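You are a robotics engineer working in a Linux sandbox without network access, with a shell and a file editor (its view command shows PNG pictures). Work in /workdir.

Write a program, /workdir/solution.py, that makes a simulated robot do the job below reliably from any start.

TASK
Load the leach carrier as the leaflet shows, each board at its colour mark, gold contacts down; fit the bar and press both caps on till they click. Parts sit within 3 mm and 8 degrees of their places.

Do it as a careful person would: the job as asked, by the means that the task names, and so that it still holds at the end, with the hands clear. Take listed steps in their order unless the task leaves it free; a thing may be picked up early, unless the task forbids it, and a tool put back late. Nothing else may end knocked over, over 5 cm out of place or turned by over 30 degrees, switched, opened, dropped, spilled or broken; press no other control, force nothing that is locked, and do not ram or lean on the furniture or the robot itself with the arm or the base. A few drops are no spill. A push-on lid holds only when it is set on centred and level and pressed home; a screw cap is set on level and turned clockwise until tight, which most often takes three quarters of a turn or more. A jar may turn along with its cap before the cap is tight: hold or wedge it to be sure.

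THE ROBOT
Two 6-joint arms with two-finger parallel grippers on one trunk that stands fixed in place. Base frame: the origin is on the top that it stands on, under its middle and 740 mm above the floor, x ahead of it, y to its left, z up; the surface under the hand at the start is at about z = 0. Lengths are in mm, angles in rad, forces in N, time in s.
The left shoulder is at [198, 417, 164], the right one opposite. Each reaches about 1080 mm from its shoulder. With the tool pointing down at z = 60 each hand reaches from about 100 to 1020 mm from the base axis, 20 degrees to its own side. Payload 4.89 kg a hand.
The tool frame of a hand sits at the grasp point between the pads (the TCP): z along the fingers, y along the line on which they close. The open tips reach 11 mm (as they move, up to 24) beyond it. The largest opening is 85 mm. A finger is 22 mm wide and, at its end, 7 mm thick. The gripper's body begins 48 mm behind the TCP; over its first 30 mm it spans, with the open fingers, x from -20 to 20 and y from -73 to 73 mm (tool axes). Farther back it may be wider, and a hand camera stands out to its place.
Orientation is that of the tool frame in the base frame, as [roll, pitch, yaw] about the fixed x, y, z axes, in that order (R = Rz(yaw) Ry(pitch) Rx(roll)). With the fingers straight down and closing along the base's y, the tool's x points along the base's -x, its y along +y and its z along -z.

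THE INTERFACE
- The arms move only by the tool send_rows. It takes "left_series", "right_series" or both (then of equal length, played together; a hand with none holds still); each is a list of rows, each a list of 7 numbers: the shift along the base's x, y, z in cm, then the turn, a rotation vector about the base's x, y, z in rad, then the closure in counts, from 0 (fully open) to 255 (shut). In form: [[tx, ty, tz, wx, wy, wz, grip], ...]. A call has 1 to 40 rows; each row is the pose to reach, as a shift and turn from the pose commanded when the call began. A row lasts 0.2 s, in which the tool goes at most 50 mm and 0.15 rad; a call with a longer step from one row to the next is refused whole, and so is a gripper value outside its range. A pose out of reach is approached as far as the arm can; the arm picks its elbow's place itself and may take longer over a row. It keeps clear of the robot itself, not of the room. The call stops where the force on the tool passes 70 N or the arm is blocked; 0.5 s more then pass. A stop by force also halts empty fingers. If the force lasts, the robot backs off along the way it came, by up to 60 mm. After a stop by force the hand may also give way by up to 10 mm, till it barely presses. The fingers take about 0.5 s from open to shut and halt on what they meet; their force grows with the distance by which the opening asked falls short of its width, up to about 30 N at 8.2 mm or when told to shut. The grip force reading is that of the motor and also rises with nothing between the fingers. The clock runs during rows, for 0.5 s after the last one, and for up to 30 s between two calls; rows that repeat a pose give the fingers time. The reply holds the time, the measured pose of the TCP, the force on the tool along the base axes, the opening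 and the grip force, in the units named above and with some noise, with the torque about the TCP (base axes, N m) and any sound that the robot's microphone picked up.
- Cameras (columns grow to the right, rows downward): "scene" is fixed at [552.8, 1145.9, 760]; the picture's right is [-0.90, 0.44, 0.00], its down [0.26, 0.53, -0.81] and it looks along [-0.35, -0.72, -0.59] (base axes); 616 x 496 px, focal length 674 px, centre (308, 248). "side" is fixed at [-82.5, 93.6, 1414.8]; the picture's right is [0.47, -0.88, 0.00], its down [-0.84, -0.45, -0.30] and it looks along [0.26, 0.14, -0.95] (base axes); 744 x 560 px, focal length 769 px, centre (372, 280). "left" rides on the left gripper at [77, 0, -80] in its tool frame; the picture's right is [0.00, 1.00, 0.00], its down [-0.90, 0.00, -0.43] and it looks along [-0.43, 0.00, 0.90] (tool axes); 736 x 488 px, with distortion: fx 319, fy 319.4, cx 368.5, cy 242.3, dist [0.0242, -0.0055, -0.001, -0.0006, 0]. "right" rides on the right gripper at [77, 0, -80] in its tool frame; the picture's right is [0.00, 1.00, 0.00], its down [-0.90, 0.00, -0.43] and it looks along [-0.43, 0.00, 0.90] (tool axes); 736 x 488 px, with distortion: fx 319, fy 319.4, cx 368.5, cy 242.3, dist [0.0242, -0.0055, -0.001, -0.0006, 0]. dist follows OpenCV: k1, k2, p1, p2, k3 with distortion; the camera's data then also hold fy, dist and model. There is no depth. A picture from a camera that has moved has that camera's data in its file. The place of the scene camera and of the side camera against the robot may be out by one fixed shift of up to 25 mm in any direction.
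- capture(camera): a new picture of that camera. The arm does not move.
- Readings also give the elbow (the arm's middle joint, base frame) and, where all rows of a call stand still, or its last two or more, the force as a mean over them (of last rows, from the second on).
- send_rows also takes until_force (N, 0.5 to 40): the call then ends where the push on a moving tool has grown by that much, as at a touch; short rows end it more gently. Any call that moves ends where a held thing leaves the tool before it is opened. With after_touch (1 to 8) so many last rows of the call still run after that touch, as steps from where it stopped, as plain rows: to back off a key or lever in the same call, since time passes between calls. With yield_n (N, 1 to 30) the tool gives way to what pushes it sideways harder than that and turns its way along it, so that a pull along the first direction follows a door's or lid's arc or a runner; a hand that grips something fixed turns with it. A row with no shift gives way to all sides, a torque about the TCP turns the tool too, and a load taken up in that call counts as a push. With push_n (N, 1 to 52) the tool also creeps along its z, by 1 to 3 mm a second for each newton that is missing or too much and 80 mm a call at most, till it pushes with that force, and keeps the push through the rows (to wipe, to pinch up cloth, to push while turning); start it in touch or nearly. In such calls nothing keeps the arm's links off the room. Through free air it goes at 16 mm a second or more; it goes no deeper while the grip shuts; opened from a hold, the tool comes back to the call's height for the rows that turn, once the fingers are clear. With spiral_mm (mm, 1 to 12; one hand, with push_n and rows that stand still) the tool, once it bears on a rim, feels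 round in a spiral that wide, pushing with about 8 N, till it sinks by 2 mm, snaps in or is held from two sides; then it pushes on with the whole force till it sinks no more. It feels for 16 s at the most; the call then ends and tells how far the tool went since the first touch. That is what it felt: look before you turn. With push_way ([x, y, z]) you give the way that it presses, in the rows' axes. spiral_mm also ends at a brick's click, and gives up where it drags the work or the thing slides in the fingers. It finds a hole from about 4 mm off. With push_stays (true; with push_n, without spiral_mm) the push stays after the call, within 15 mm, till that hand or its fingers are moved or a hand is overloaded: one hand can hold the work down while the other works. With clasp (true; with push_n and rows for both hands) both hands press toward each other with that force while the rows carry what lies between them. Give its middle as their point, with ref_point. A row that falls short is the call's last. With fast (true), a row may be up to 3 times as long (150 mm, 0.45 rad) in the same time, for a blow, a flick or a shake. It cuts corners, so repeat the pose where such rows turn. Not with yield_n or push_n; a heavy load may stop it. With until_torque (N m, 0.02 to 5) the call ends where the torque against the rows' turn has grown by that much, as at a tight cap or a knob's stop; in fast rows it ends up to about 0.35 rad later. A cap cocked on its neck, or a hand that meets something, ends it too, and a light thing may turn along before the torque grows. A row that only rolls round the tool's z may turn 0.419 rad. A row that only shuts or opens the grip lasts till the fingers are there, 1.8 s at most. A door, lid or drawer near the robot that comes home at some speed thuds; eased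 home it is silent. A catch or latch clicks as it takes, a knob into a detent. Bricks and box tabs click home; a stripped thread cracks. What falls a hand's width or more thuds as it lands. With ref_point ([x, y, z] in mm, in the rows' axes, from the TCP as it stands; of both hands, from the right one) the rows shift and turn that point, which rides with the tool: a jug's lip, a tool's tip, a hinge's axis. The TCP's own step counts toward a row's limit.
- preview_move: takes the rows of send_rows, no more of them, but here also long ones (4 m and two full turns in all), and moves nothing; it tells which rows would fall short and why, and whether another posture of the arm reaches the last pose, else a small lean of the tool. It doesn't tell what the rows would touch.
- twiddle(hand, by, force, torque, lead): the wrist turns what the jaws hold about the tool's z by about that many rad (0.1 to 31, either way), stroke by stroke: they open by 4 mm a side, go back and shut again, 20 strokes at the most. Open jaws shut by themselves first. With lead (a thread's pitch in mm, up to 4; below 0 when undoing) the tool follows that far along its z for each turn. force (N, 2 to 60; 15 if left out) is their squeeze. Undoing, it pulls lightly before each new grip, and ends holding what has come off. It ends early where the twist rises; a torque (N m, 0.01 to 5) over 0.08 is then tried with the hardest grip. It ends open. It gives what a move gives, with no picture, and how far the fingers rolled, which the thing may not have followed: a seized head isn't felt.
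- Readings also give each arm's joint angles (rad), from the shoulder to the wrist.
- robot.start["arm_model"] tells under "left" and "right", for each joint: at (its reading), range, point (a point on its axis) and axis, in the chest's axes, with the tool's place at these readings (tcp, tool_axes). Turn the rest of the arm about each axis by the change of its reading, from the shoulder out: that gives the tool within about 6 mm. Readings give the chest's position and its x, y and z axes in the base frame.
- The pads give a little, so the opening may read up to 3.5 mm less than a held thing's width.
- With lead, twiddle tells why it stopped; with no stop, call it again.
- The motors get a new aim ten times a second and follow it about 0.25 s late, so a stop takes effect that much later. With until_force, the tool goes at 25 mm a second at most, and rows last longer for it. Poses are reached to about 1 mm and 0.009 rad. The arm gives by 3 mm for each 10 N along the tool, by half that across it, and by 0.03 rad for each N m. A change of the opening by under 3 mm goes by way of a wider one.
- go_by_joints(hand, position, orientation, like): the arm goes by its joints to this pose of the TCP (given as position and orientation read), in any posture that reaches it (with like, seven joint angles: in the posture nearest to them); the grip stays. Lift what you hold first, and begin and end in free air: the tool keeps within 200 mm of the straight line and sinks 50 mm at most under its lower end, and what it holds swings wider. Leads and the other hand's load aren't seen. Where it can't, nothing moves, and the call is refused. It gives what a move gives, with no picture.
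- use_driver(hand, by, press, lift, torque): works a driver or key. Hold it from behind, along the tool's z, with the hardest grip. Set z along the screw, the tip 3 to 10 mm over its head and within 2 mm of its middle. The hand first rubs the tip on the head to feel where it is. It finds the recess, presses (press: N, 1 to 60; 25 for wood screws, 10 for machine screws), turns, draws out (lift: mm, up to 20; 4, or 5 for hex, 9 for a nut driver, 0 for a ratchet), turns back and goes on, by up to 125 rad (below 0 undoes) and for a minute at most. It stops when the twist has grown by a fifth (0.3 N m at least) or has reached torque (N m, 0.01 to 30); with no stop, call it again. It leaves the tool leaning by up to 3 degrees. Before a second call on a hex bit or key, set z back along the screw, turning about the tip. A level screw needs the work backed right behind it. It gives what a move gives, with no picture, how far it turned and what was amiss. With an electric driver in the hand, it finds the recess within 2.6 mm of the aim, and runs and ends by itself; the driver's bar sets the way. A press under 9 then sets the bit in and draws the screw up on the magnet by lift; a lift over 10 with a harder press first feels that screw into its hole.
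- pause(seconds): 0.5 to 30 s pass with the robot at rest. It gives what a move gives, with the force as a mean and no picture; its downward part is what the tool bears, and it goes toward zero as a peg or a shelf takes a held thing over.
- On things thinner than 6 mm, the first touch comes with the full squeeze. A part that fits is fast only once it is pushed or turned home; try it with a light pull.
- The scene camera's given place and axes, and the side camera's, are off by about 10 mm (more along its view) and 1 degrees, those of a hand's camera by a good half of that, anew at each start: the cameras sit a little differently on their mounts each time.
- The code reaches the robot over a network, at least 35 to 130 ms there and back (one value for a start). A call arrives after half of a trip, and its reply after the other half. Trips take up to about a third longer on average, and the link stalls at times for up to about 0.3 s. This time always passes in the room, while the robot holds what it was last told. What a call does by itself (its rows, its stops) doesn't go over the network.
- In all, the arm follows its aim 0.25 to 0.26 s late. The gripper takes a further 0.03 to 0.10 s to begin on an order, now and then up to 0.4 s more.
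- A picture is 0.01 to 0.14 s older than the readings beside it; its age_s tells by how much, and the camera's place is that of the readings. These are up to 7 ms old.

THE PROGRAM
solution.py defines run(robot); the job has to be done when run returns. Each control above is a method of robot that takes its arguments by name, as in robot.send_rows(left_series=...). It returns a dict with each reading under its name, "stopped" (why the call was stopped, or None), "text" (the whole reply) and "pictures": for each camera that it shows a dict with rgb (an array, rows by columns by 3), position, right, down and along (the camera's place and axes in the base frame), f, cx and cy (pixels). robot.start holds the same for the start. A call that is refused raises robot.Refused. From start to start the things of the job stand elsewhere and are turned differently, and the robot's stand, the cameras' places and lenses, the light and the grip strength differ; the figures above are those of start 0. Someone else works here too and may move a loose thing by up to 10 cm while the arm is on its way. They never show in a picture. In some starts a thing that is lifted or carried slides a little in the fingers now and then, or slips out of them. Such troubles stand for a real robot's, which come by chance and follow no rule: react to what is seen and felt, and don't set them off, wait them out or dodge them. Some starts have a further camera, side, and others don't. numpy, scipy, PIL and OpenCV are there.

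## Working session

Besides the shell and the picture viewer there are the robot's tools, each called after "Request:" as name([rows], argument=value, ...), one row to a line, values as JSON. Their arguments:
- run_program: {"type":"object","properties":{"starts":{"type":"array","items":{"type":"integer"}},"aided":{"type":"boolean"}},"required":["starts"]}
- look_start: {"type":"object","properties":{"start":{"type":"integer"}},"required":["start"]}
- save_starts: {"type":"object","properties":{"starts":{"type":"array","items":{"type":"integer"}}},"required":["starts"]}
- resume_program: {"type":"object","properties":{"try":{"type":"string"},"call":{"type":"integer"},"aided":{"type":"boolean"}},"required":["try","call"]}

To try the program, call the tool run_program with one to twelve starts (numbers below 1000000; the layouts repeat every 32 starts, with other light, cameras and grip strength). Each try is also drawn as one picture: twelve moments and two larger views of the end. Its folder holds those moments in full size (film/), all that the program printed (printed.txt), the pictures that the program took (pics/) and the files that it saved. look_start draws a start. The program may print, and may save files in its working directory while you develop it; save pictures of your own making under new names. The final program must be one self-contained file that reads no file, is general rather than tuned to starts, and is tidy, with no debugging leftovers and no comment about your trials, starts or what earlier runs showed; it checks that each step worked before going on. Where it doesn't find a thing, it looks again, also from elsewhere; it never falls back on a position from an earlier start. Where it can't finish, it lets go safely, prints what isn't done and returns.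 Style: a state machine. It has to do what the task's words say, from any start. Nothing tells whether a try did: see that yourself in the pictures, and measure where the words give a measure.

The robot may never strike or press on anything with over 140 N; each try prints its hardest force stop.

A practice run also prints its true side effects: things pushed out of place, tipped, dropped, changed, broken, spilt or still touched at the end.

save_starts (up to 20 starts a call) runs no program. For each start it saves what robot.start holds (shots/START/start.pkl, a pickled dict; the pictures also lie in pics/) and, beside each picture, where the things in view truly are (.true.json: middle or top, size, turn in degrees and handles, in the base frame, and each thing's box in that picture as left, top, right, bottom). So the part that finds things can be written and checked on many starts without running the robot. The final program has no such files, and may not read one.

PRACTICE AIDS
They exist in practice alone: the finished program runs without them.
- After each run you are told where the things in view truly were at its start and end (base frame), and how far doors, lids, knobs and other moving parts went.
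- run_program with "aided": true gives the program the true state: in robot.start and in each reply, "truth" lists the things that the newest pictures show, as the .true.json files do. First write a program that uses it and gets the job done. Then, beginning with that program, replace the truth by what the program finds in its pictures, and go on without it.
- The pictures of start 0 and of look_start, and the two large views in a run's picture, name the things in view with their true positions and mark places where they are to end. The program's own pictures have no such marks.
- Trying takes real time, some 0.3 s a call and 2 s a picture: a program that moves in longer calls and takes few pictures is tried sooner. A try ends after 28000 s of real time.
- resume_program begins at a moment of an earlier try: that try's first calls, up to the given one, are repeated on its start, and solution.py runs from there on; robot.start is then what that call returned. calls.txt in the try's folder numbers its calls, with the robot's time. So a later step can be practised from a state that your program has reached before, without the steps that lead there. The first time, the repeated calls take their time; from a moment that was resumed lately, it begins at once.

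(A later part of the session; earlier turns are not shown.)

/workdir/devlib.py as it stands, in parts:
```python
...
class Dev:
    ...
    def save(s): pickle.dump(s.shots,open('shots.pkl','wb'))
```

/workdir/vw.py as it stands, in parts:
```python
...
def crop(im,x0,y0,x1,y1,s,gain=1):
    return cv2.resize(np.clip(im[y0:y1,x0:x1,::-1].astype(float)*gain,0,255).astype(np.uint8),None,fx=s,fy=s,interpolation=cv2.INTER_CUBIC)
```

View /workdir/v/ends.png

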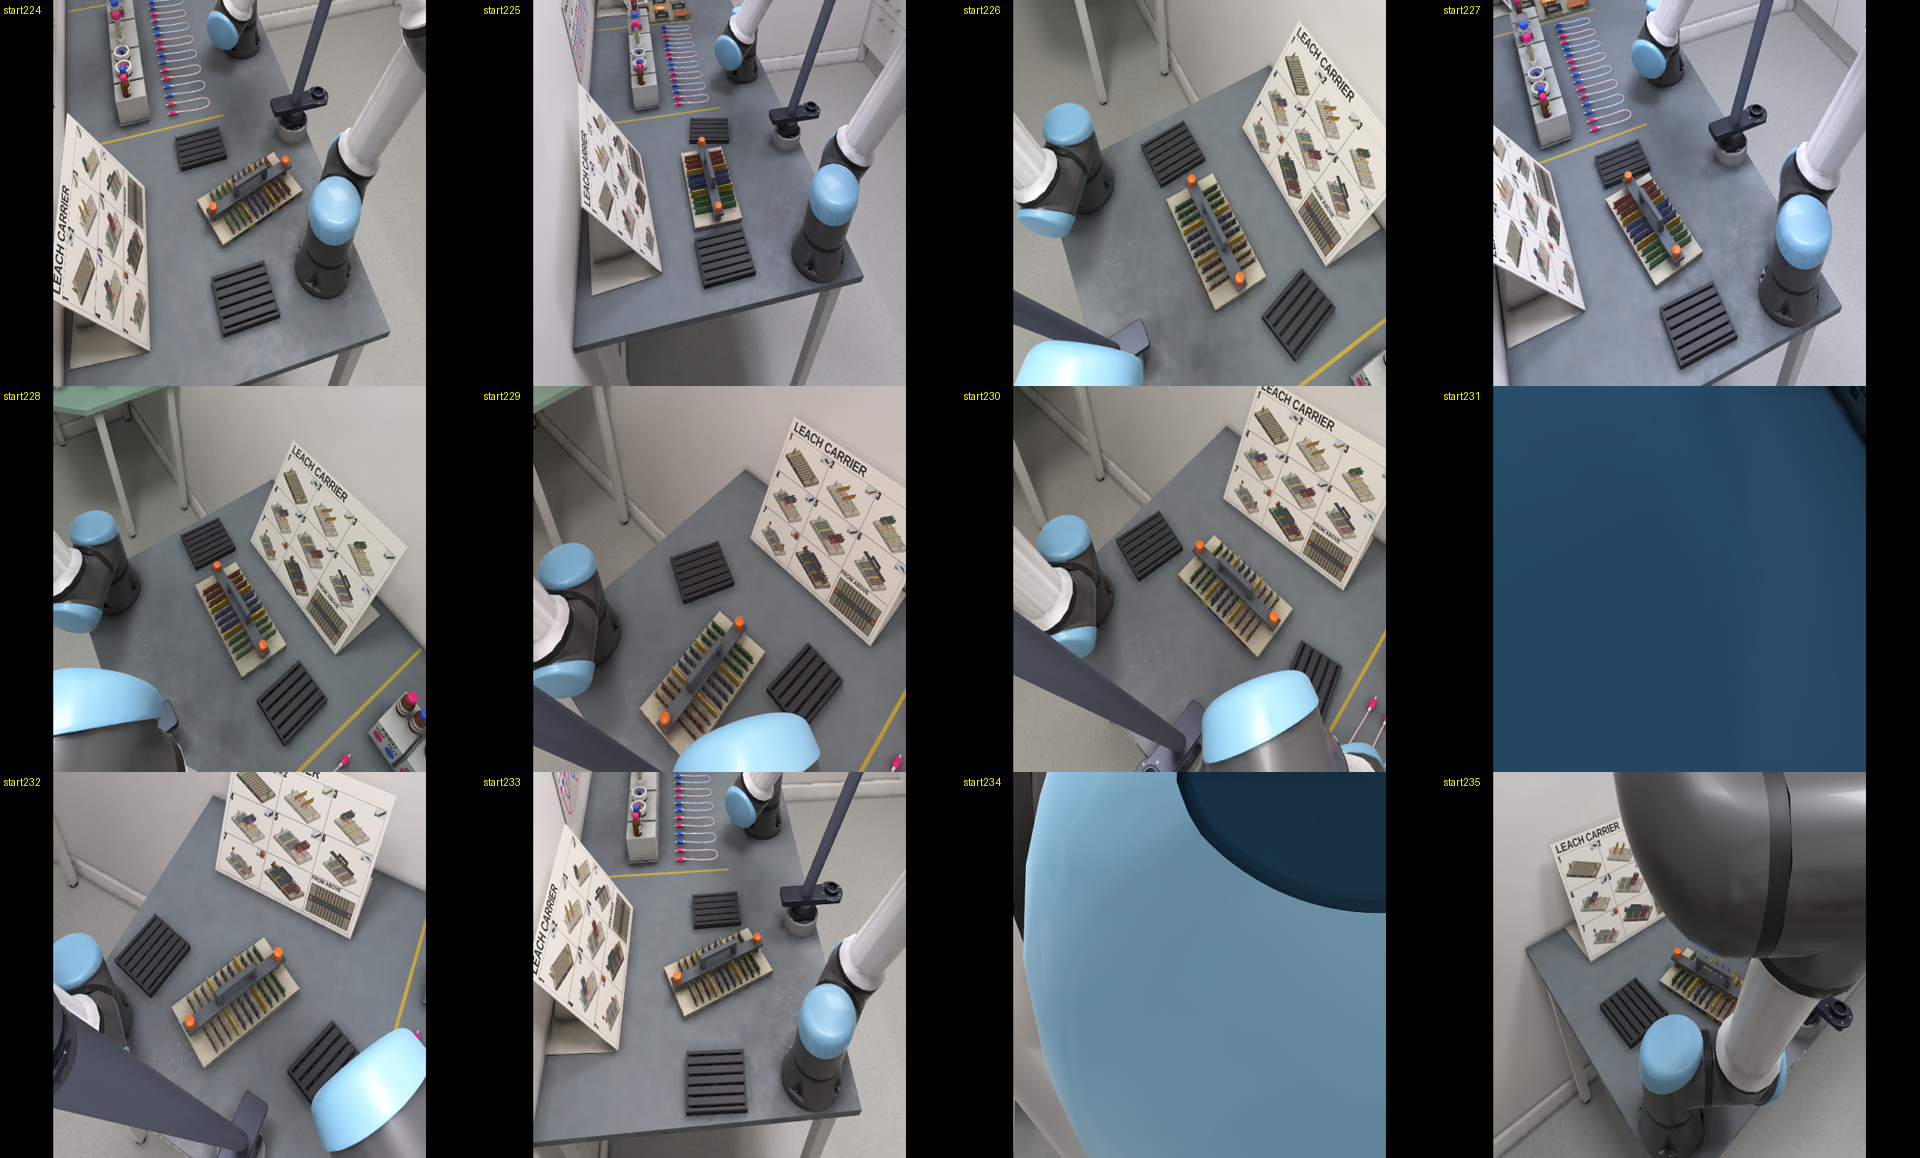

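```bash
cd /workdir; python3 - <<'E'
from PIL import Image
W=Image.new('RGB',(1280,1200))
for i,s in enumerate((231,234,235)):
    W.paste(Image.open(f'runs/058_start{s}/film.png').crop((0,600,1280,1000)),(0,400*i))
W.save('v/a.png')
E
sed -n 2360,2470p solution.py; ls runs/058_start226/pics/*.png | tail -24 | tr '\n' ' '
```

```text
    def bar_seats(self, grasp):
        return [self.carrier.frame @ pose(z=POST_SHOULDER, yaw=yaw) @ grasp for yaw in (0.0, np.pi)]

    def seek_bar(self):
        if self.sight_bar():
            return State.PICK_BAR
        self.relocate(self.carrier)
        return State.FIND_BAR

    def find_bar(self):
        """Looks from nearby for a bar that has fallen or been moved."""
        last = self.carrier.frame if self.bar is None else self.bar
        frame = self.search(last, [last[:3, 3], self.carrier.centre], partial(locate_bar, self.trays))
        if frame is None:
            return State.SEEK_BAR
        self.bar = frame
        from_seat = inverse(raised(self.carrier.frame, POST_SHOULDER)) @ frame
        if np.all(np.abs(from_seat[:3, 3]) < (8.0, 6.0, 4.0)) and abs(from_seat[0, 0]) > 0.999:
            return State.CHECK_BAR
        return State.PICK_BAR if frame[2, 2] > 0.7 else State.LIFT_BAR

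    def draw_bar_back(self):
        """Lifts the bar to where it can turn without sweeping the leaflet."""
        hand = self.hand
        hand.rise(SAFE_HEIGHT + 20)
        if hand.tool[0, 3] > TURNING_X:
            hand.try_travel(shifted(hand.tool, (TURNING_X - hand.tool[0, 3], 0.0, 0.0)))

    def pick_bar(self):
        hands = [hand for hand in self.hands if min(map(hand.strain, self.bar_seats(BAR_GRASP))) < STRAINED]
        bar = self.easiest([self.bar @ BAR_GRASP, self.bar @ HALF_TURN @ BAR_GRASP], hands) @ inverse(BAR_GRASP)
        self.hand.travel(raised(bar @ pose(-40.0) @ BAR_GRASP, 70.0), FULL_GAP)
        on_bench = bar[2, 3] < 4.0
        exact = measure_bar(self.hand.look(), pose(*bar[:2, 3], 0.0, heading(bar))) if on_bench else None
        if exact is None and on_bench and self.visits[State.FIND_BAR] < 2:
            raise Trouble("the bar is not where it was")
        self.bar = bar if exact is None else exact
        self.take(self.bar, BAR_GRASP, BAR_GAP, HANDLE_PINCH, HANDLE_TOP)
        self.draw_bar_back()
        return State.FIT_BAR

    def lift_bar(self):
        """Takes a bar that lies on its side by its plate."""
        edge = plate_edge(self.bar)
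        options = [(self.bar @ edge @ pose(roll=roll), grasp) for roll in (0.0, 0.2, -0.2) for grasp in PLATE_GRASPS]
        tools = [frame @ grasp for frame, grasp in options]
        tool = self.easiest(tools, cost=lambda tool: 3 * np.hypot(*tool[:2, 2]) + 6 * self.repeats(tool)
                            + 20 * (not fingers_fit(tool, BAR_GAP, self.trays)))
        frame, grasp = next(option for option, other in zip(options, tools) if other is tool)
        self.tried.append(tool)
        self.hand.travel(raised(tool, HOVER), BAR_GAP)
        self.take(frame, grasp, BAR_GAP, PLATE_PINCH)
        self.held = self.held @ inverse(edge)
        self.draw_bar_back()
        return State.PASS_BAR

    def pass_bar(self):
        """Passes a bar that is held by its plate to the other hand, which takes it by its handle."""
        giver, taker = self.use(self.holder), self.partner
        along = -8.0 * np.sign(inverse(self.held)[0, 3])
        grasps = [pose(along, yaw=yaw) @ BAR_GRASP for yaw in (0.0, np.pi)]
        self.hand_over([(taker.effort(frame @ grasp), frame, grasp) for frame in handover_frames(giver, self.held)
                        for grasp in grasps], HANDLE_PINCH, HANDLE_TOP)
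        return State.FIT_BAR

    def lower_over_pins(self, seat, slack):
        """Lowers the held part to within slack of its seat, feeling round in ever wider ovals while it
        stays on top of a pin, and in a narrow one if it catches further down."""
        hand, entry = self.hand, PIN_TOP + 10.0 - (seat @ self.held)[2, 3]
        hand.move(raised(seat, entry + 12.0))
        hand.settle(raised(seat, entry), self.held[:3, 3], (0.4, 0.4, 1.5))
        hand.feel_down(seat[2, 3] - 2.0, 5.0, 1.5)
        for length, width in PIN_OVALS:
            if hand.tool[2, 3] < seat[2, 3] + (slack if length < 2 else ON_PIN):
                return
            hand.circle_round(seat[:3, 3], length, width, 4.0)
            hand.feel_down(seat[2, 3] - 2.0, 3.0, 1.5)
        if hand.tool[2, 3] > seat[2, 3] + ON_PIN:
            raise Trouble("a part does not go over its pin")

    def fit_bar(self):
        hand = self.use(self.holder)
        tool = self.easiest(self.bar_seats(inverse(self.held)), [hand])
        hand.travel(raised(tool @ pose(45.0), 55.0))
        if not self.sight_carrier(hand.look()):
            return State.FIT_BAR
        seat = turned_like(self.carrier.frame @ pose(z=POST_SHOULDER), tool @ self.held) @ inverse(self.held)
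        hand.move(raised(seat, 55.0))
        self.lower_over_pins(seat, 2.5)
        if not carrier_in_place(hand.look(), self.carrier, 7.0) and self.visits[State.FIT_BAR] < 4:
            raise Trouble("the carrier has moved")
        hand.set_gap(BAR_GAP)
        self.bar = hand.tool @ self.held
        return State.CHECK_BAR

    def check_bar(self):
        tool = self.easiest(self.bar_seats(BAR_GRASP),
                            cost=lambda tool: np.linalg.norm(turn_between(self.hand.tool, tool)))
        if distance(self.hand.tool[:3, 3], tool[:3, 3]) > 12:
            self.hand.travel(raised(tool, HOVER))
        height = self.hand.touch(tool, POST_SHOULDER + HANDLE_TOP)
        self.hand.rise(SAFE_HEIGHT + 20)
        if height is None or abs(height) > 2.0:
            raise Trouble("the bar is not on its posts")
        self.carrier.bar_fitted = True
        self.note_progress()
        return State.SEEK_CAP

    # States: the caps

runs/058_start226/pics/695_left.png runs/058_start226/pics/698_left.png runs/058_start226/pics/702_left.png runs/058_start226/pics/705_left.png runs/058_start226/pics/708_left.png runs/058_start226/pics/711_left.png runs/058_start226/pics/714_left.png runs/058_start226/pics/717_left.png runs/058_start226/pics/720_left.png runs/058_start226/pics/723_left.png runs/058_start226/pics/728_left.png runs/058_start226/pics/732_left.png runs/058_start226/pics/736_left.png runs/058_start226/pics/740_left.png runs/058_start226/pics/753_left.png runs/058_start226/pics/761_left.png runs/058_start226/pics/770_left.png runs/058_start226/pics/773_left.png runs/058_start226/pics/777_left.png runs/058_start226/pics/787_left.png runs/058_start226/pics/800_left.png runs/058_start226/pics/803_left.png runs/058_start226/pics/808_left.png runs/058_start226/pics/816_left.png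 
```

View /workdir/v/a.png

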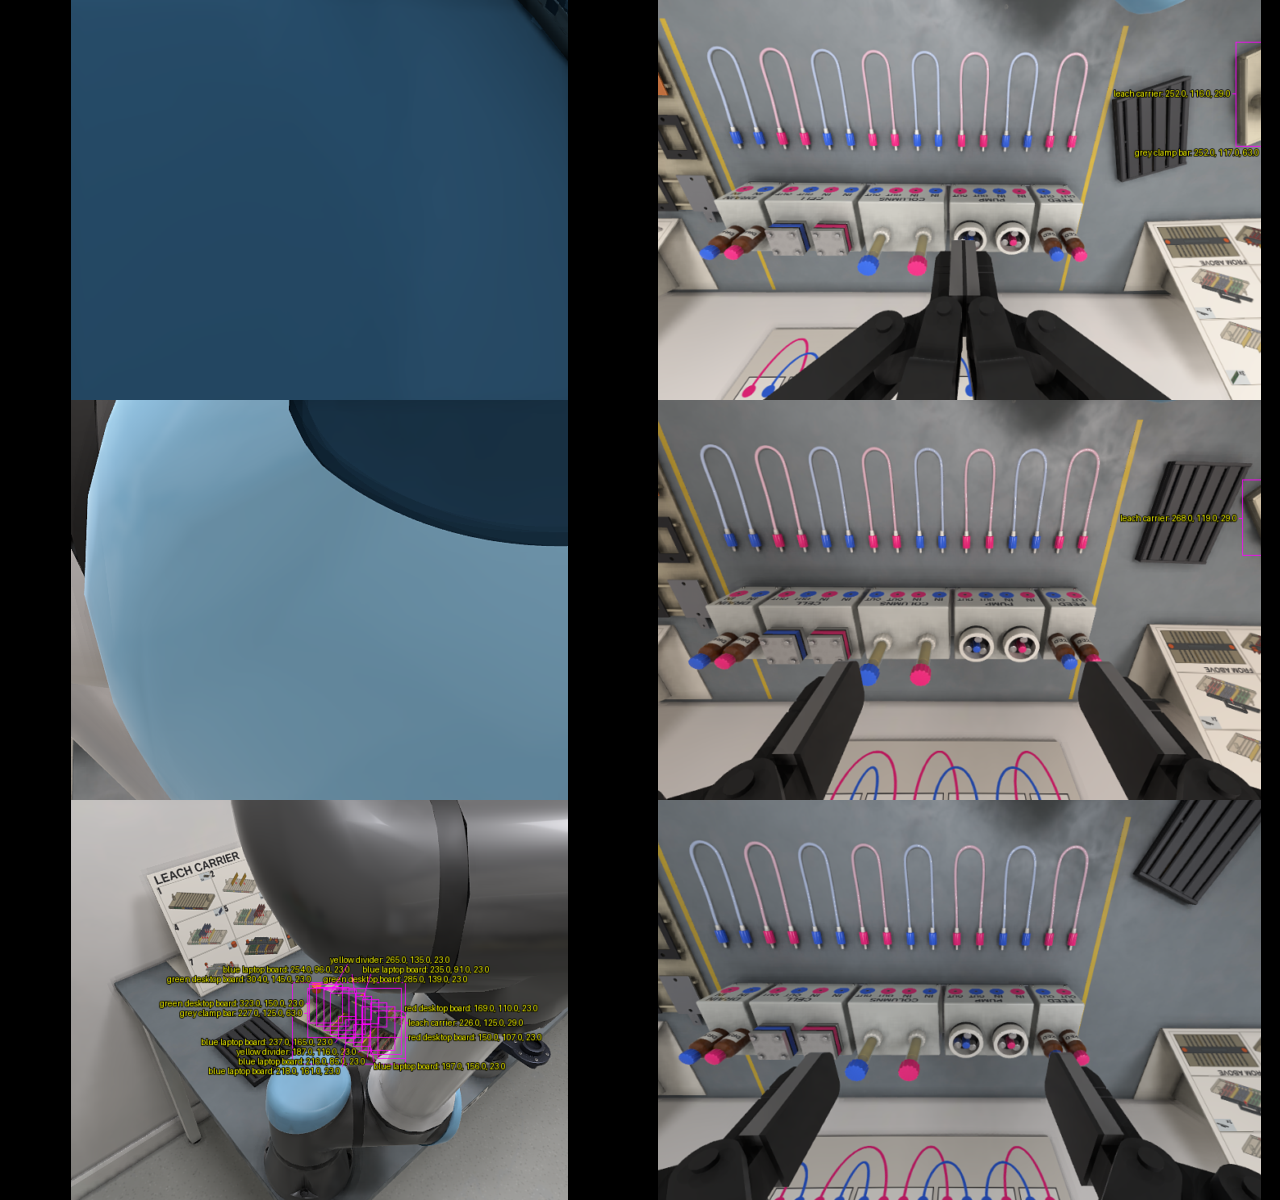

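```bash
cd /workdir; grep -n "cap\|CAP" solution.py | sed -n 1,80p | cut -c1-150 | head -40; awk '/^def spot_caps/,/^def [a-z_]*bar|^class /' solution.py | head -120; python3 - <<'E'
import glob
from PIL import Image,ImageDraw
fs=sorted(glob.glob('/workdir/runs/058_start226/pics/*.png'))[-30:-6]
W=Image.new('RGB',(6*320,4*212))
for i,f in enumerate(fs):
    im=Image.open(f).convert('RGB').resize((320,212));ImageDraw.Draw(im).text((3,3),f[-13:],fill='yellow');W.paste(im,(i%6*320,i//6*212))
W.save('/workdir/v/a.png')
E
```

```text
1:"""Loads the leach carrier: dividers, boards, clamp bar and caps, in the leaflet's order.
51:CAP_RADIUS = 11.0
52:CAP_HEIGHT = 16.0
65:CAP_AREA = ((-20.0, 720.0), (-460.0, 720.0))
1021:# The bar and the caps
1146:def spot_caps(view, trays):
1147:    """Rough places of the round orange things of a cap's size that stand on the bare bench."""
1148:    top = TopView(view, 0.7 * CAP_HEIGHT, CAP_AREA, 1.5)
1154:        size = area * top.step ** 2 / (np.pi * CAP_RADIUS ** 2)
1155:        free = not any(tray.covers(place) or tray.hides(view.eye, place + (0, 0, 0.7 * CAP_HEIGHT)) for tray in trays)
1163:def measure_cap(view, guess):
1164:    """The middle of the foot of an upright cap near the guess, from its outline; or None."""
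1166:        rims = np.concatenate([place + CAP_RADIUS * circle(48) + (0, 0, z) for z in (0.0, CAP_HEIGHT)])
1246:        picture = self.robot.capture(camera=self.name)["pictures"][self.name]
1476:CAP_GAP = 34.0
1477:CAP_LEANS = (0.0, 0.3, -0.3, 0.55)
1486:CAP_PINCH = (2 * CAP_RADIUS - 4.0, 2 * CAP_RADIUS + 2.0)
1670:def cap_grasps(foot, lean, yaw=0.0):
1671:    """Tool poses that lean this much and hold an upright cap with its foot at this point."""
1673:    return [tool_pose(*tips, yaw + k * np.pi / 6, lean) @ pose(z=-tip_reach(2 * CAP_RADIUS)) for k in range(12)]
1706:    SEEK_CAP = auto()
1707:    PICK_CAP = auto()
1708:    FIT_CAP = auto()
1709:    PRESS_CAP = auto()
1719:         State.PASS_BAR: State.PASS_BAR, State.FIT_BAR: State.FIT_BAR, State.FIT_CAP: State.FIT_CAP}
1721:REGRIP = (State.PASS_STRAY, State.PASS_BAR, State.FIT_BAR, State.FIT_CAP)
1745:        self.ground = None          # the bench round a stray board or a cap, seen from above
1747:        self.cap = None             # the rough place of the cap that is next
1749:        self.lean = None            # how the tool leans while it holds that cap
1784:            steps.append(f"{len(self.bare_posts)} cap(s)")
2467:        return State.SEEK_CAP
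2469:    # States: the caps
2471:    def cap_seat(self, post):
2474:    def cap_seats(self, post):
2475:        return cap_grasps(self.cap_seat(post), self.lean, heading(self.carrier.frame))
2477:    def seek_cap(self):
2481:            places = spot_caps(view, self.trays)[:len(self.bare_posts)]
2483:                self.cap = max(places, key=lambda place: distance(place, ARM_BASE["right"]))
2484:                self.ground = TopView(next(self.views_over(self.cap, 330), view), 0.0, around(self.cap, 240), 3.0)
2485:                return State.PICK_CAP
def spot_caps(view, trays):
    """Rough places of the round orange things of a cap's size that stand on the bare bench."""
    top = TopView(view, 0.7 * CAP_HEIGHT, CAP_AREA, 1.5)
    orange = colour_masks(top.rgb)["orange"] & top.valid
    _, _, stats, middles = cv2.connectedComponentsWithStats(orange.astype(np.uint8))
    bare, bright, places = top.bareness(), orange & (top.against_bench(top.rgb[..., 0]) > 0.15), []
    for (_, _, width, height, area), (column, row) in zip(stats[1:], middles[1:]):
        place = top.points[0, 0] * (1, 1, 0) + (top.step * row, top.step * column, 0.0)
        size = area * top.step ** 2 / (np.pi * CAP_RADIUS ** 2)
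        free = not any(tray.covers(place) or tray.hides(view.eye, place + (0, 0, 0.7 * CAP_HEIGHT)) for tray in trays)
        if free and 0.45 < size < 2.2 and max(width, height) * top.step < 45:
            ring = top.near(place, 34) & ~top.near(place, 22) & top.valid
            if bare[ring].mean() > 0.4 and bright[top.near(place, 10)].mean() > 0.3:
                places.append((abs(size - 1.2) - 2 * bare[ring].mean(), place))
    return [place for _, place in sorted(places, key=itemgetter(0))]


def measure_cap(view, guess):
    """The middle of the foot of an upright cap near the guess, from its outline; or None."""
    def outline(place):
        rims = np.concatenate([place + CAP_RADIUS * circle(48) + (0, 0, z) for z in (0.0, CAP_HEIGHT)])
        moments = cv2.moments(cv2.convexHull(view.project(rims).astype(np.float32)))
        return np.array([moments["m10"], moments["m01"]]) / moments["m00"], moments["m00"]

    orange = cv2.morphologyEx(colour_masks(view.rgb)["orange"].astype(np.uint8), cv2.MORPH_CLOSE, np.ones((3, 3)))
    _, _, stats, middles = cv2.connectedComponentsWithStats(orange)
    middle, area = outline(guess)
    blobs = [k for k in range(1, len(stats)) if stats[k, cv2.CC_STAT_AREA] > 0.5 * area]
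    if not blobs:
        return None
    blob = min(blobs, key=lambda k: np.linalg.norm(middles[k] - middle))
    shift = least_squares(lambda s: outline(guess + (*s, 0.0))[0] - middles[blob], np.ones(2), diff_step=0.2).x
    place = guess + (*shift, 0.0)
    size = stats[blob, cv2.CC_STAT_AREA] / outline(place)[1]
    return place if np.linalg.norm(shift) < 15 and 0.8 < size < 1.2 else None


# ---------------------------------------------------------------------------------------------
# The hands

SAFE_HEIGHT = 115.0
PARK = {"left": tool_pose(150, 180, 640, -0.8), "right": tool_pose(350, -470, 380, 0.0)}
OPEN_GROUND = {"left": (410.0, 340.0), "right": (370.0, -60.0)}
EASY = 3.0
STRAINED = 6.0
TOO_STRAINED = 12.0
ROWS_PER_CALL = 22
GRIPPER_BODY = lattice([-20, 20], [-75, -55, 55, 75], [-48])
GRIPPER_CAMERA = lattice([70, 100], [-25, 25], [-65])


class Dropped(Trouble):
```

View /workdir/v/a.png

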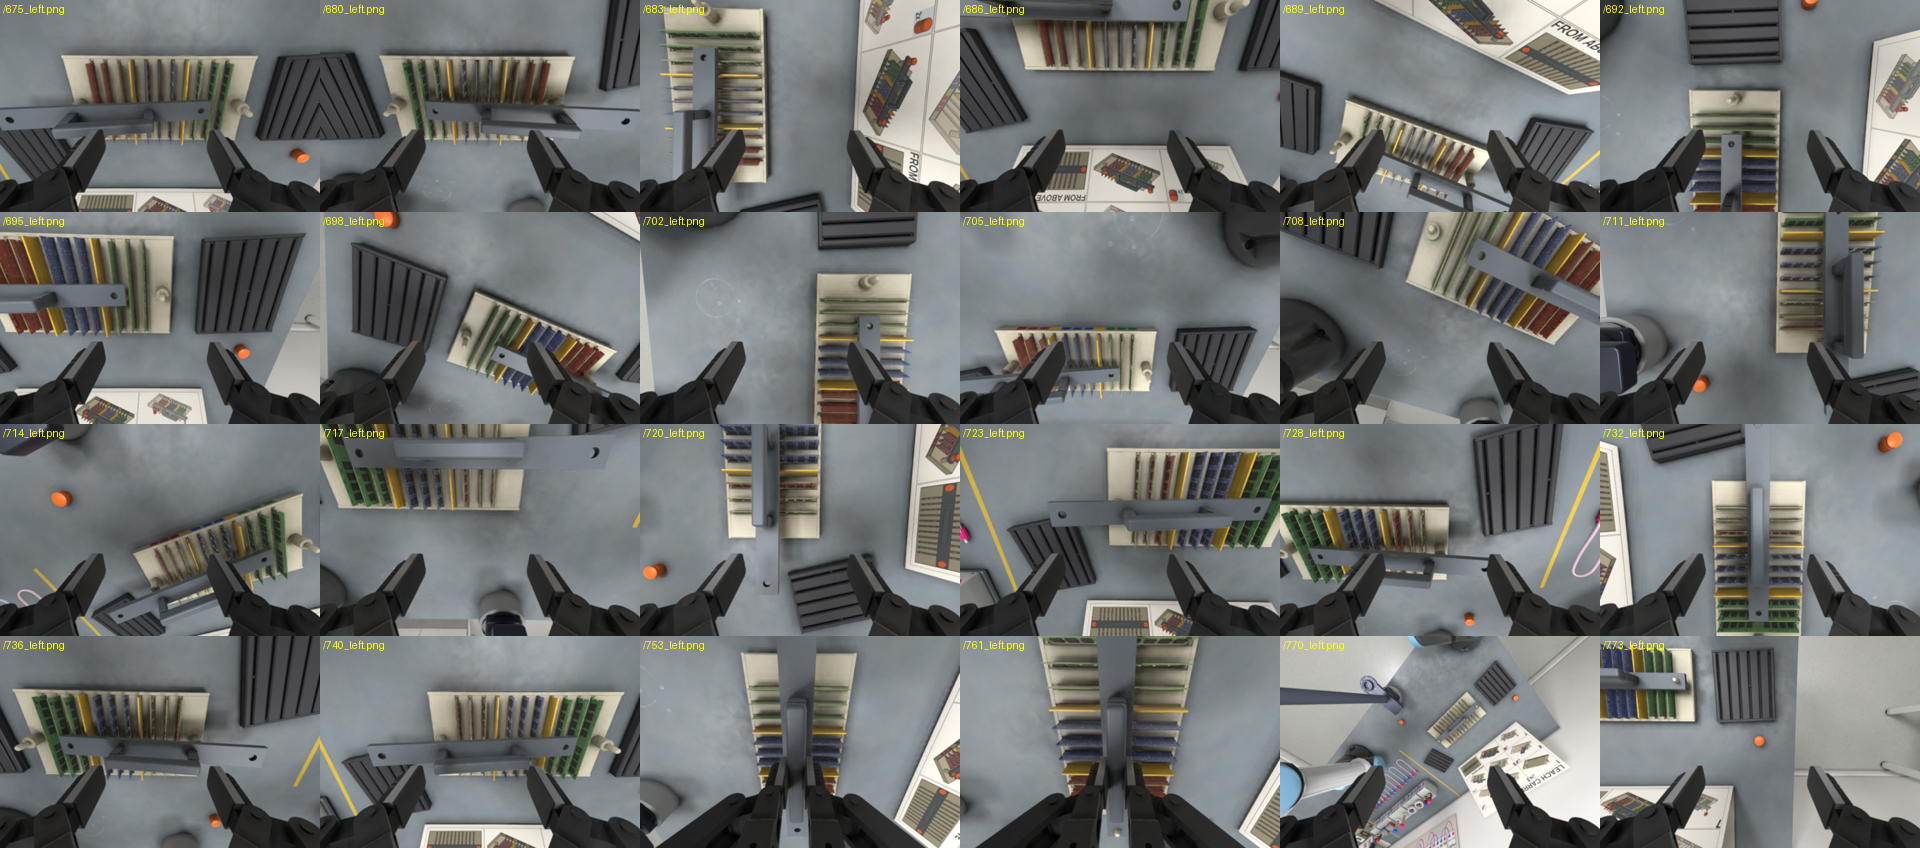

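```bash
cd /workdir; python3 - <<'E'
import glob
from PIL import Image,ImageDraw
fs=sorted(glob.glob('/workdir/runs/058_start226/pics/*.png'))[-36:-30]
W=Image.new('RGB',(3*600,2*398))
for i,f in enumerate(fs):
    im=Image.open(f).convert('RGB').resize((600,398));ImageDraw.Draw(im).text((3,3),f[-13:],fill='yellow');W.paste(im,(i%3*600,i//3*398))
W.save('/workdir/v/a.png')
E
sed -n 1195,1238p solution.py; sed -n 1262,1470p solution.py
```

```text
class Dropped(Trouble):
    """A held thing left the fingers, the tool being at this pose."""

    def __init__(self, tool):
        super().__init__("a part slipped out of the fingers")
        self.tool = tool


def viewpoint(target, yaw, height, lean):
    """The tool pose whose camera, facing along yaw, looks at the target from this height."""
    tool = tool_pose(0, 0, 0, yaw, CAMERA_LEAN - lean)
    back = height * np.tan(lean)
    eye = np.asarray(target, float) + (-back * np.cos(yaw), -back * np.sin(yaw), height)
    return shifted(tool, eye - (tool @ CAMERA_ON_TOOL)[:3, 3])


def leaflet_overlap(tool):
    """How far the gripper or its camera reaches into the room where the leaflet leans."""
    x, y, z = apply(tool, np.r_[GRIPPER_BODY, GRIPPER_CAMERA]).T
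    return np.max(np.minimum(x - 0.5 * z - 480.0, 340.0 - np.abs(y - 230.0)), initial=0.0)


class Hand:
    """One arm. Every move is reckoned from the measured pose, so that servo errors don't add up."""

    def __init__(self, robot, name):
        self.robot, self.name = robot, name
        self.handedness = 1 if name == "left" else -1
        self.mount, self.gains = None, 1.0
        self.grip = 0
        self.holding = self.heard_snap = False
        self.picked_at = self.least_gap = None
        self._note(robot.start)

    def _note(self, reply):
        roll, pitch, yaw = reply[self.name + "_orientation"]
        self.tool = pose(*reply[self.name + "_position"], yaw, pitch, roll)
        self.gap = reply[self.name + "_finger_gap"]
        self.push = reply[self.name + "_force"][2]
        self.joints = reply[self.name + "_joint angles"]

    @property
        winding = abs(wrap(heading(tool) - neutral))
        strain = max(0, 250 - radius) / 6 + max(0, stretch - 780) / 5 + max(0, winding - 2.7) * 40 + 0.1 * winding
        points = apply(tool, [(0, 0, 0), (0, 0, -WRIST_LENGTH), (90, 0, -80)])
        for spot, room in ((ARM_BASE["left"], 170), (ARM_BASE["right"], 170), (MAST, 130)):
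            fingers, wrist, camera = (max(0, room - distance(point, spot)) for point in points)
            strain += (max(fingers, wrist) + camera) / 15
        return strain

    def effort(self, tool):
        return self.strain(tool) + leaflet_overlap(tool) / 3

    def _rows(self, poses):
        rows, last = [], np.zeros(3)
        for target in poses:
            turn = turn_between(self.tool, target)
            other_way = turn - 2 * np.pi * unit(turn)
            last = other_way if np.linalg.norm(other_way - last) < np.linalg.norm(turn - last) else turn
            rows.append([*map(float, (target[:3, 3] - self.tool[:3, 3]) / 10), *map(float, last), self.grip])
        return {self.name + "_series": rows}

    def _path(self, stops, step, turn_step, unwind):
        """Poses along straight lines through the stops. With unwind, turns respect the wrist's range."""
        path, start = [], self.tool
        by_joints = self.handedness * (self.joints[6] - self.joints[0])
        start_yaw = by_joints + wrap(heading(start) - by_joints)
        for end in stops:
            anchor = self._wrist(end)[2] if unwind else start_yaw
            end_yaw = anchor + wrap(heading(end) - anchor)
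            upright = pose(yaw=-start_yaw) @ start
            lean = turn_between(upright, pose(yaw=-end_yaw) @ end)
            shift = end[:3, 3] - start[:3, 3]
            count = int(max(np.linalg.norm(shift) / step,
                            (abs(end_yaw - start_yaw) + np.linalg.norm(lean)) / turn_step)) + 1
            for share in np.arange(1, count + 1) / count:
                yaw = start_yaw + share * (end_yaw - start_yaw)
                between = pose(yaw=yaw) @ twist([*share * lean, 0, 0, 0]) @ upright
                between[:3, 3] = start[:3, 3] + share * shift
                path.append(between)
            start, start_yaw = end, end_yaw
        return path

    def _line(self, shift, step):
        """Poses along a shift of the tool, with longer steps than these if one call needs that."""
        return self._path([shifted(self.tool, shift)], max(step, np.linalg.norm(shift) / 35), 1.0, False)

    def can_pass(self, stops, unwind=False):
        try:
            reply = self.robot.preview_move(**self._rows(self._path(stops, 150.0, 0.7, unwind)))
        except self.robot.Refused:
            return False
        return "fall short" not in reply["text"]

    def route(self, target):
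        """Stops that lead to the target above everything on the bench, or None."""
        rise, fall = ([raised(end, SAFE_HEIGHT - end[2, 3])] if end[2, 3] < SAFE_HEIGHT - 25 else []
                      for end in (self.tool, target))
        height = max(self.tool[2, 3], target[2, 3], 200.0)
        for detour in ([], [tool_pose(*OPEN_GROUND[self.name], height, -0.4 * self.handedness)]):
            if self.can_pass([*rise, *detour, *fall, target], unwind=True):
                return [*rise, *detour, *fall, target]
        return None

    # Moving

    def _send(self, poses, **options):
        reply = self.robot.send_rows(**self._rows(poses), **options)
        self._note(reply)
        self.heard_snap |= any(line.startswith("heard") and ("snap" in line or "click" in line)
                               for line in reply["text"].splitlines())
        lost = "left the" in (reply["stopped"] or "")
        if self.holding and (lost or self.gap < self.least_gap):
            self.holding = False
            raise Dropped(self.tool)
        if lost:
            return self._send(poses, **options)
        if reply["stopped"] and not options:
            raise Trouble(f"the {self.name} arm was stopped: {reply['stopped']}")
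        return reply

    def move(self, *stops, unwind=False, slack=10.0):
        path = self._path(stops, 42.0, 0.13, unwind) + 3 * [stops[-1]]
        while path:
            count = len(path) if len(path) <= ROWS_PER_CALL + 3 else ROWS_PER_CALL
            self._send(path[:count])
            path = path[count:]
        if np.linalg.norm(self.tool[:3, 3] - stops[-1][:3, 3]) > slack:
            raise Trouble(f"the {self.name} arm fell short")

    def rise(self, height=SAFE_HEIGHT):
        """Lifts the tool, slanting toward open ground if the arm cannot go straight up."""
        if self.tool[2, 3] < height - 12:
            self.move(raised(self.tool, height - self.tool[2, 3]), slack=np.inf)
        if self.tool[2, 3] < height - 25:
            away = np.array([*OPEN_GROUND[self.name] - self.tool[:2, 3], 0.0])
            self.feel(40.0 * unit(away) + (0, 0, height - self.tool[2, 3]), 3.0, 4.0)
        if self.tool[2, 3] < height - 25:
            raise Trouble(f"the {self.name} arm cannot rise")

    def try_travel(self, target, gap=None):
        """Goes to the target if there is a way, an empty hand taking this opening as it goes."""
        self.rise()
        stops = self.route(target)
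        if stops:
            if gap is not None and not self.holding:
                self.aim_gap(gap)
            self.move(*stops, unwind=True)
        return bool(stops)

    def park(self):
        """Goes out of the other arm's way, by its joints if no straight way is left."""
        park = PARK[self.name]
        if not self.parked and not self.try_travel(park):
            self.rise(SAFE_HEIGHT + 80)
            self._note(self.robot.go_by_joints(hand=self.name, position=park[:3, 3].tolist(),
                                               orientation=Rotation.from_matrix(park[:3, :3]).as_euler("xyz").tolist()))

    def travel(self, target, gap=None):
        if not self.try_travel(target, gap):
            raise Trouble(f"the {self.name} arm finds no way")

    def settle(self, target, point, room):
        """Brings a point that rides with the tool to where the target pose has it, to within room
        along the fingers' width, across them and in height; or until the tool rests on something."""
        level = pose(yaw=heading(target))[:3, :3]
        for attempt in range(10):
            miss = apply(target, point) - apply(self.tool, point)
            turn = np.linalg.norm(turn_between(self.tool, target))
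            if np.all(np.abs(miss @ level) < np.multiply(room, 1 + 0.1 * attempt)) and turn < 0.009 or self.push > 6.0:
                break
            self.move(target if turn > 0.006 else shifted(self.tool, miss))

    def feel(self, shift, force, step=2.0):
        """Shifts the tool until the force has grown by that much, and tells whether it has."""
        return bool(self._send(self._line(shift, step), until_force=force)["stopped"])

    def feel_down(self, z, force, step=2.0):
        """Lowers the TCP to this level or to a touch, and tells whether it touched."""
        return self.feel((0.0, 0.0, z - self.tool[2, 3]), force, step)

    def advance(self, shift, step):
        """Shifts the tool through what should be free air."""
        if self.feel(shift, 6.0, step):
            raise Trouble("the fingers met something on their way to a part")

    def wipe(self, shift, force):
        """Shifts the tool while it keeps pressing on what it touches."""
        self._send([self.tool] * 3 + self._line(shift, 1.5), push_n=force)

    def circle_round(self, middle, length, width, force):
        """Presses lightly while the tool goes once round a level oval, longer along the fingers' width."""
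        level = pose(*middle[:2], self.tool[2, 3], heading(self.tool))
        spots = apply(level, circle(8 + 2 * round(length)) * (length, width, 0.0))
        path = [shifted(self.tool, spot - self.tool[:3, 3]) for spot in (*spots, spots[0])]
        self._send(path, push_n=force, push_way=[0, 0, -1])

    def aim_gap(self, gap):
        """Sets the opening that the fingers take during the next move."""
        self.grip = int(round(255 * (1 - gap / FULL_GAP)))
        self.holding = False

    def set_gap(self, gap):
        self.aim_gap(gap)
        self._send([self.tool] * 3)

    def grasp(self, least, most, aim=0.0):
        """Shuts the fingers, and opens them again unless what they hold is of the expected thickness."""
        gap = self.gap
        self.set_gap(aim)
        if not least < self.gap < most:
            self.set_gap(gap)
            raise Trouble("the fingers missed a part")
        self.holding, self.picked_at, self.least_gap = True, self.tool, least - 0.1

    def pinch(self, target, gap, approach, thickness, room=(1.0, 0.7, 2.0)):
        """Feels its way to the target, the last stretch being given by approach, and grasps there."""
        start, way = shifted(target, -np.asarray(approach)), unit(np.asarray(approach))
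        self.aim_gap(gap)
        self.advance(start[:3, 3] - self.tool[:3, 3], 5.0)
        self.settle(start, FINGERTIPS, room)
        for _ in range(3):
            left = way @ (target[:3, 3] - self.tool[:3, 3])
            if left > 1.2:
                self.advance(left * way, 2.0)
        self.grasp(*thickness)

    def touch(self, tool, level):
        """Shuts the fingers above this pose and lowers them onto what should lie at this level.
        Gives how much higher it was met, or None if nothing was."""
        touching = raised(tool, level - lowest_tip(tool))
        above = raised(touching, 13.0)
        for _ in range(3):
            self.move(raised(self.tool, max(0.0, level + 13.0 - lowest_tip(self.tool))), above)
            if self.grip < 255:
                self.set_gap(0.0)
            self.settle(above, FINGERTIPS, (3.0, 1.5, 3.0))
            met = self.feel_down(touching[2, 3] - 4.0, 3.0, 1.5)
            aside = apply(inverse(touching) @ self.tool, FINGERTIPS)[1]
            if abs(aside) < 2.8:
                break
            above = above @ pose(y=-aside / 2)
        return lowest_tip(self.tool) - level if met else None


# ---------------------------------------------------------------------------------------------
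# Choosing grasps

GRIP_DEPTH = 16.0
PICK_GAP = 6.5
RELEASE_GAP = 5.7
```

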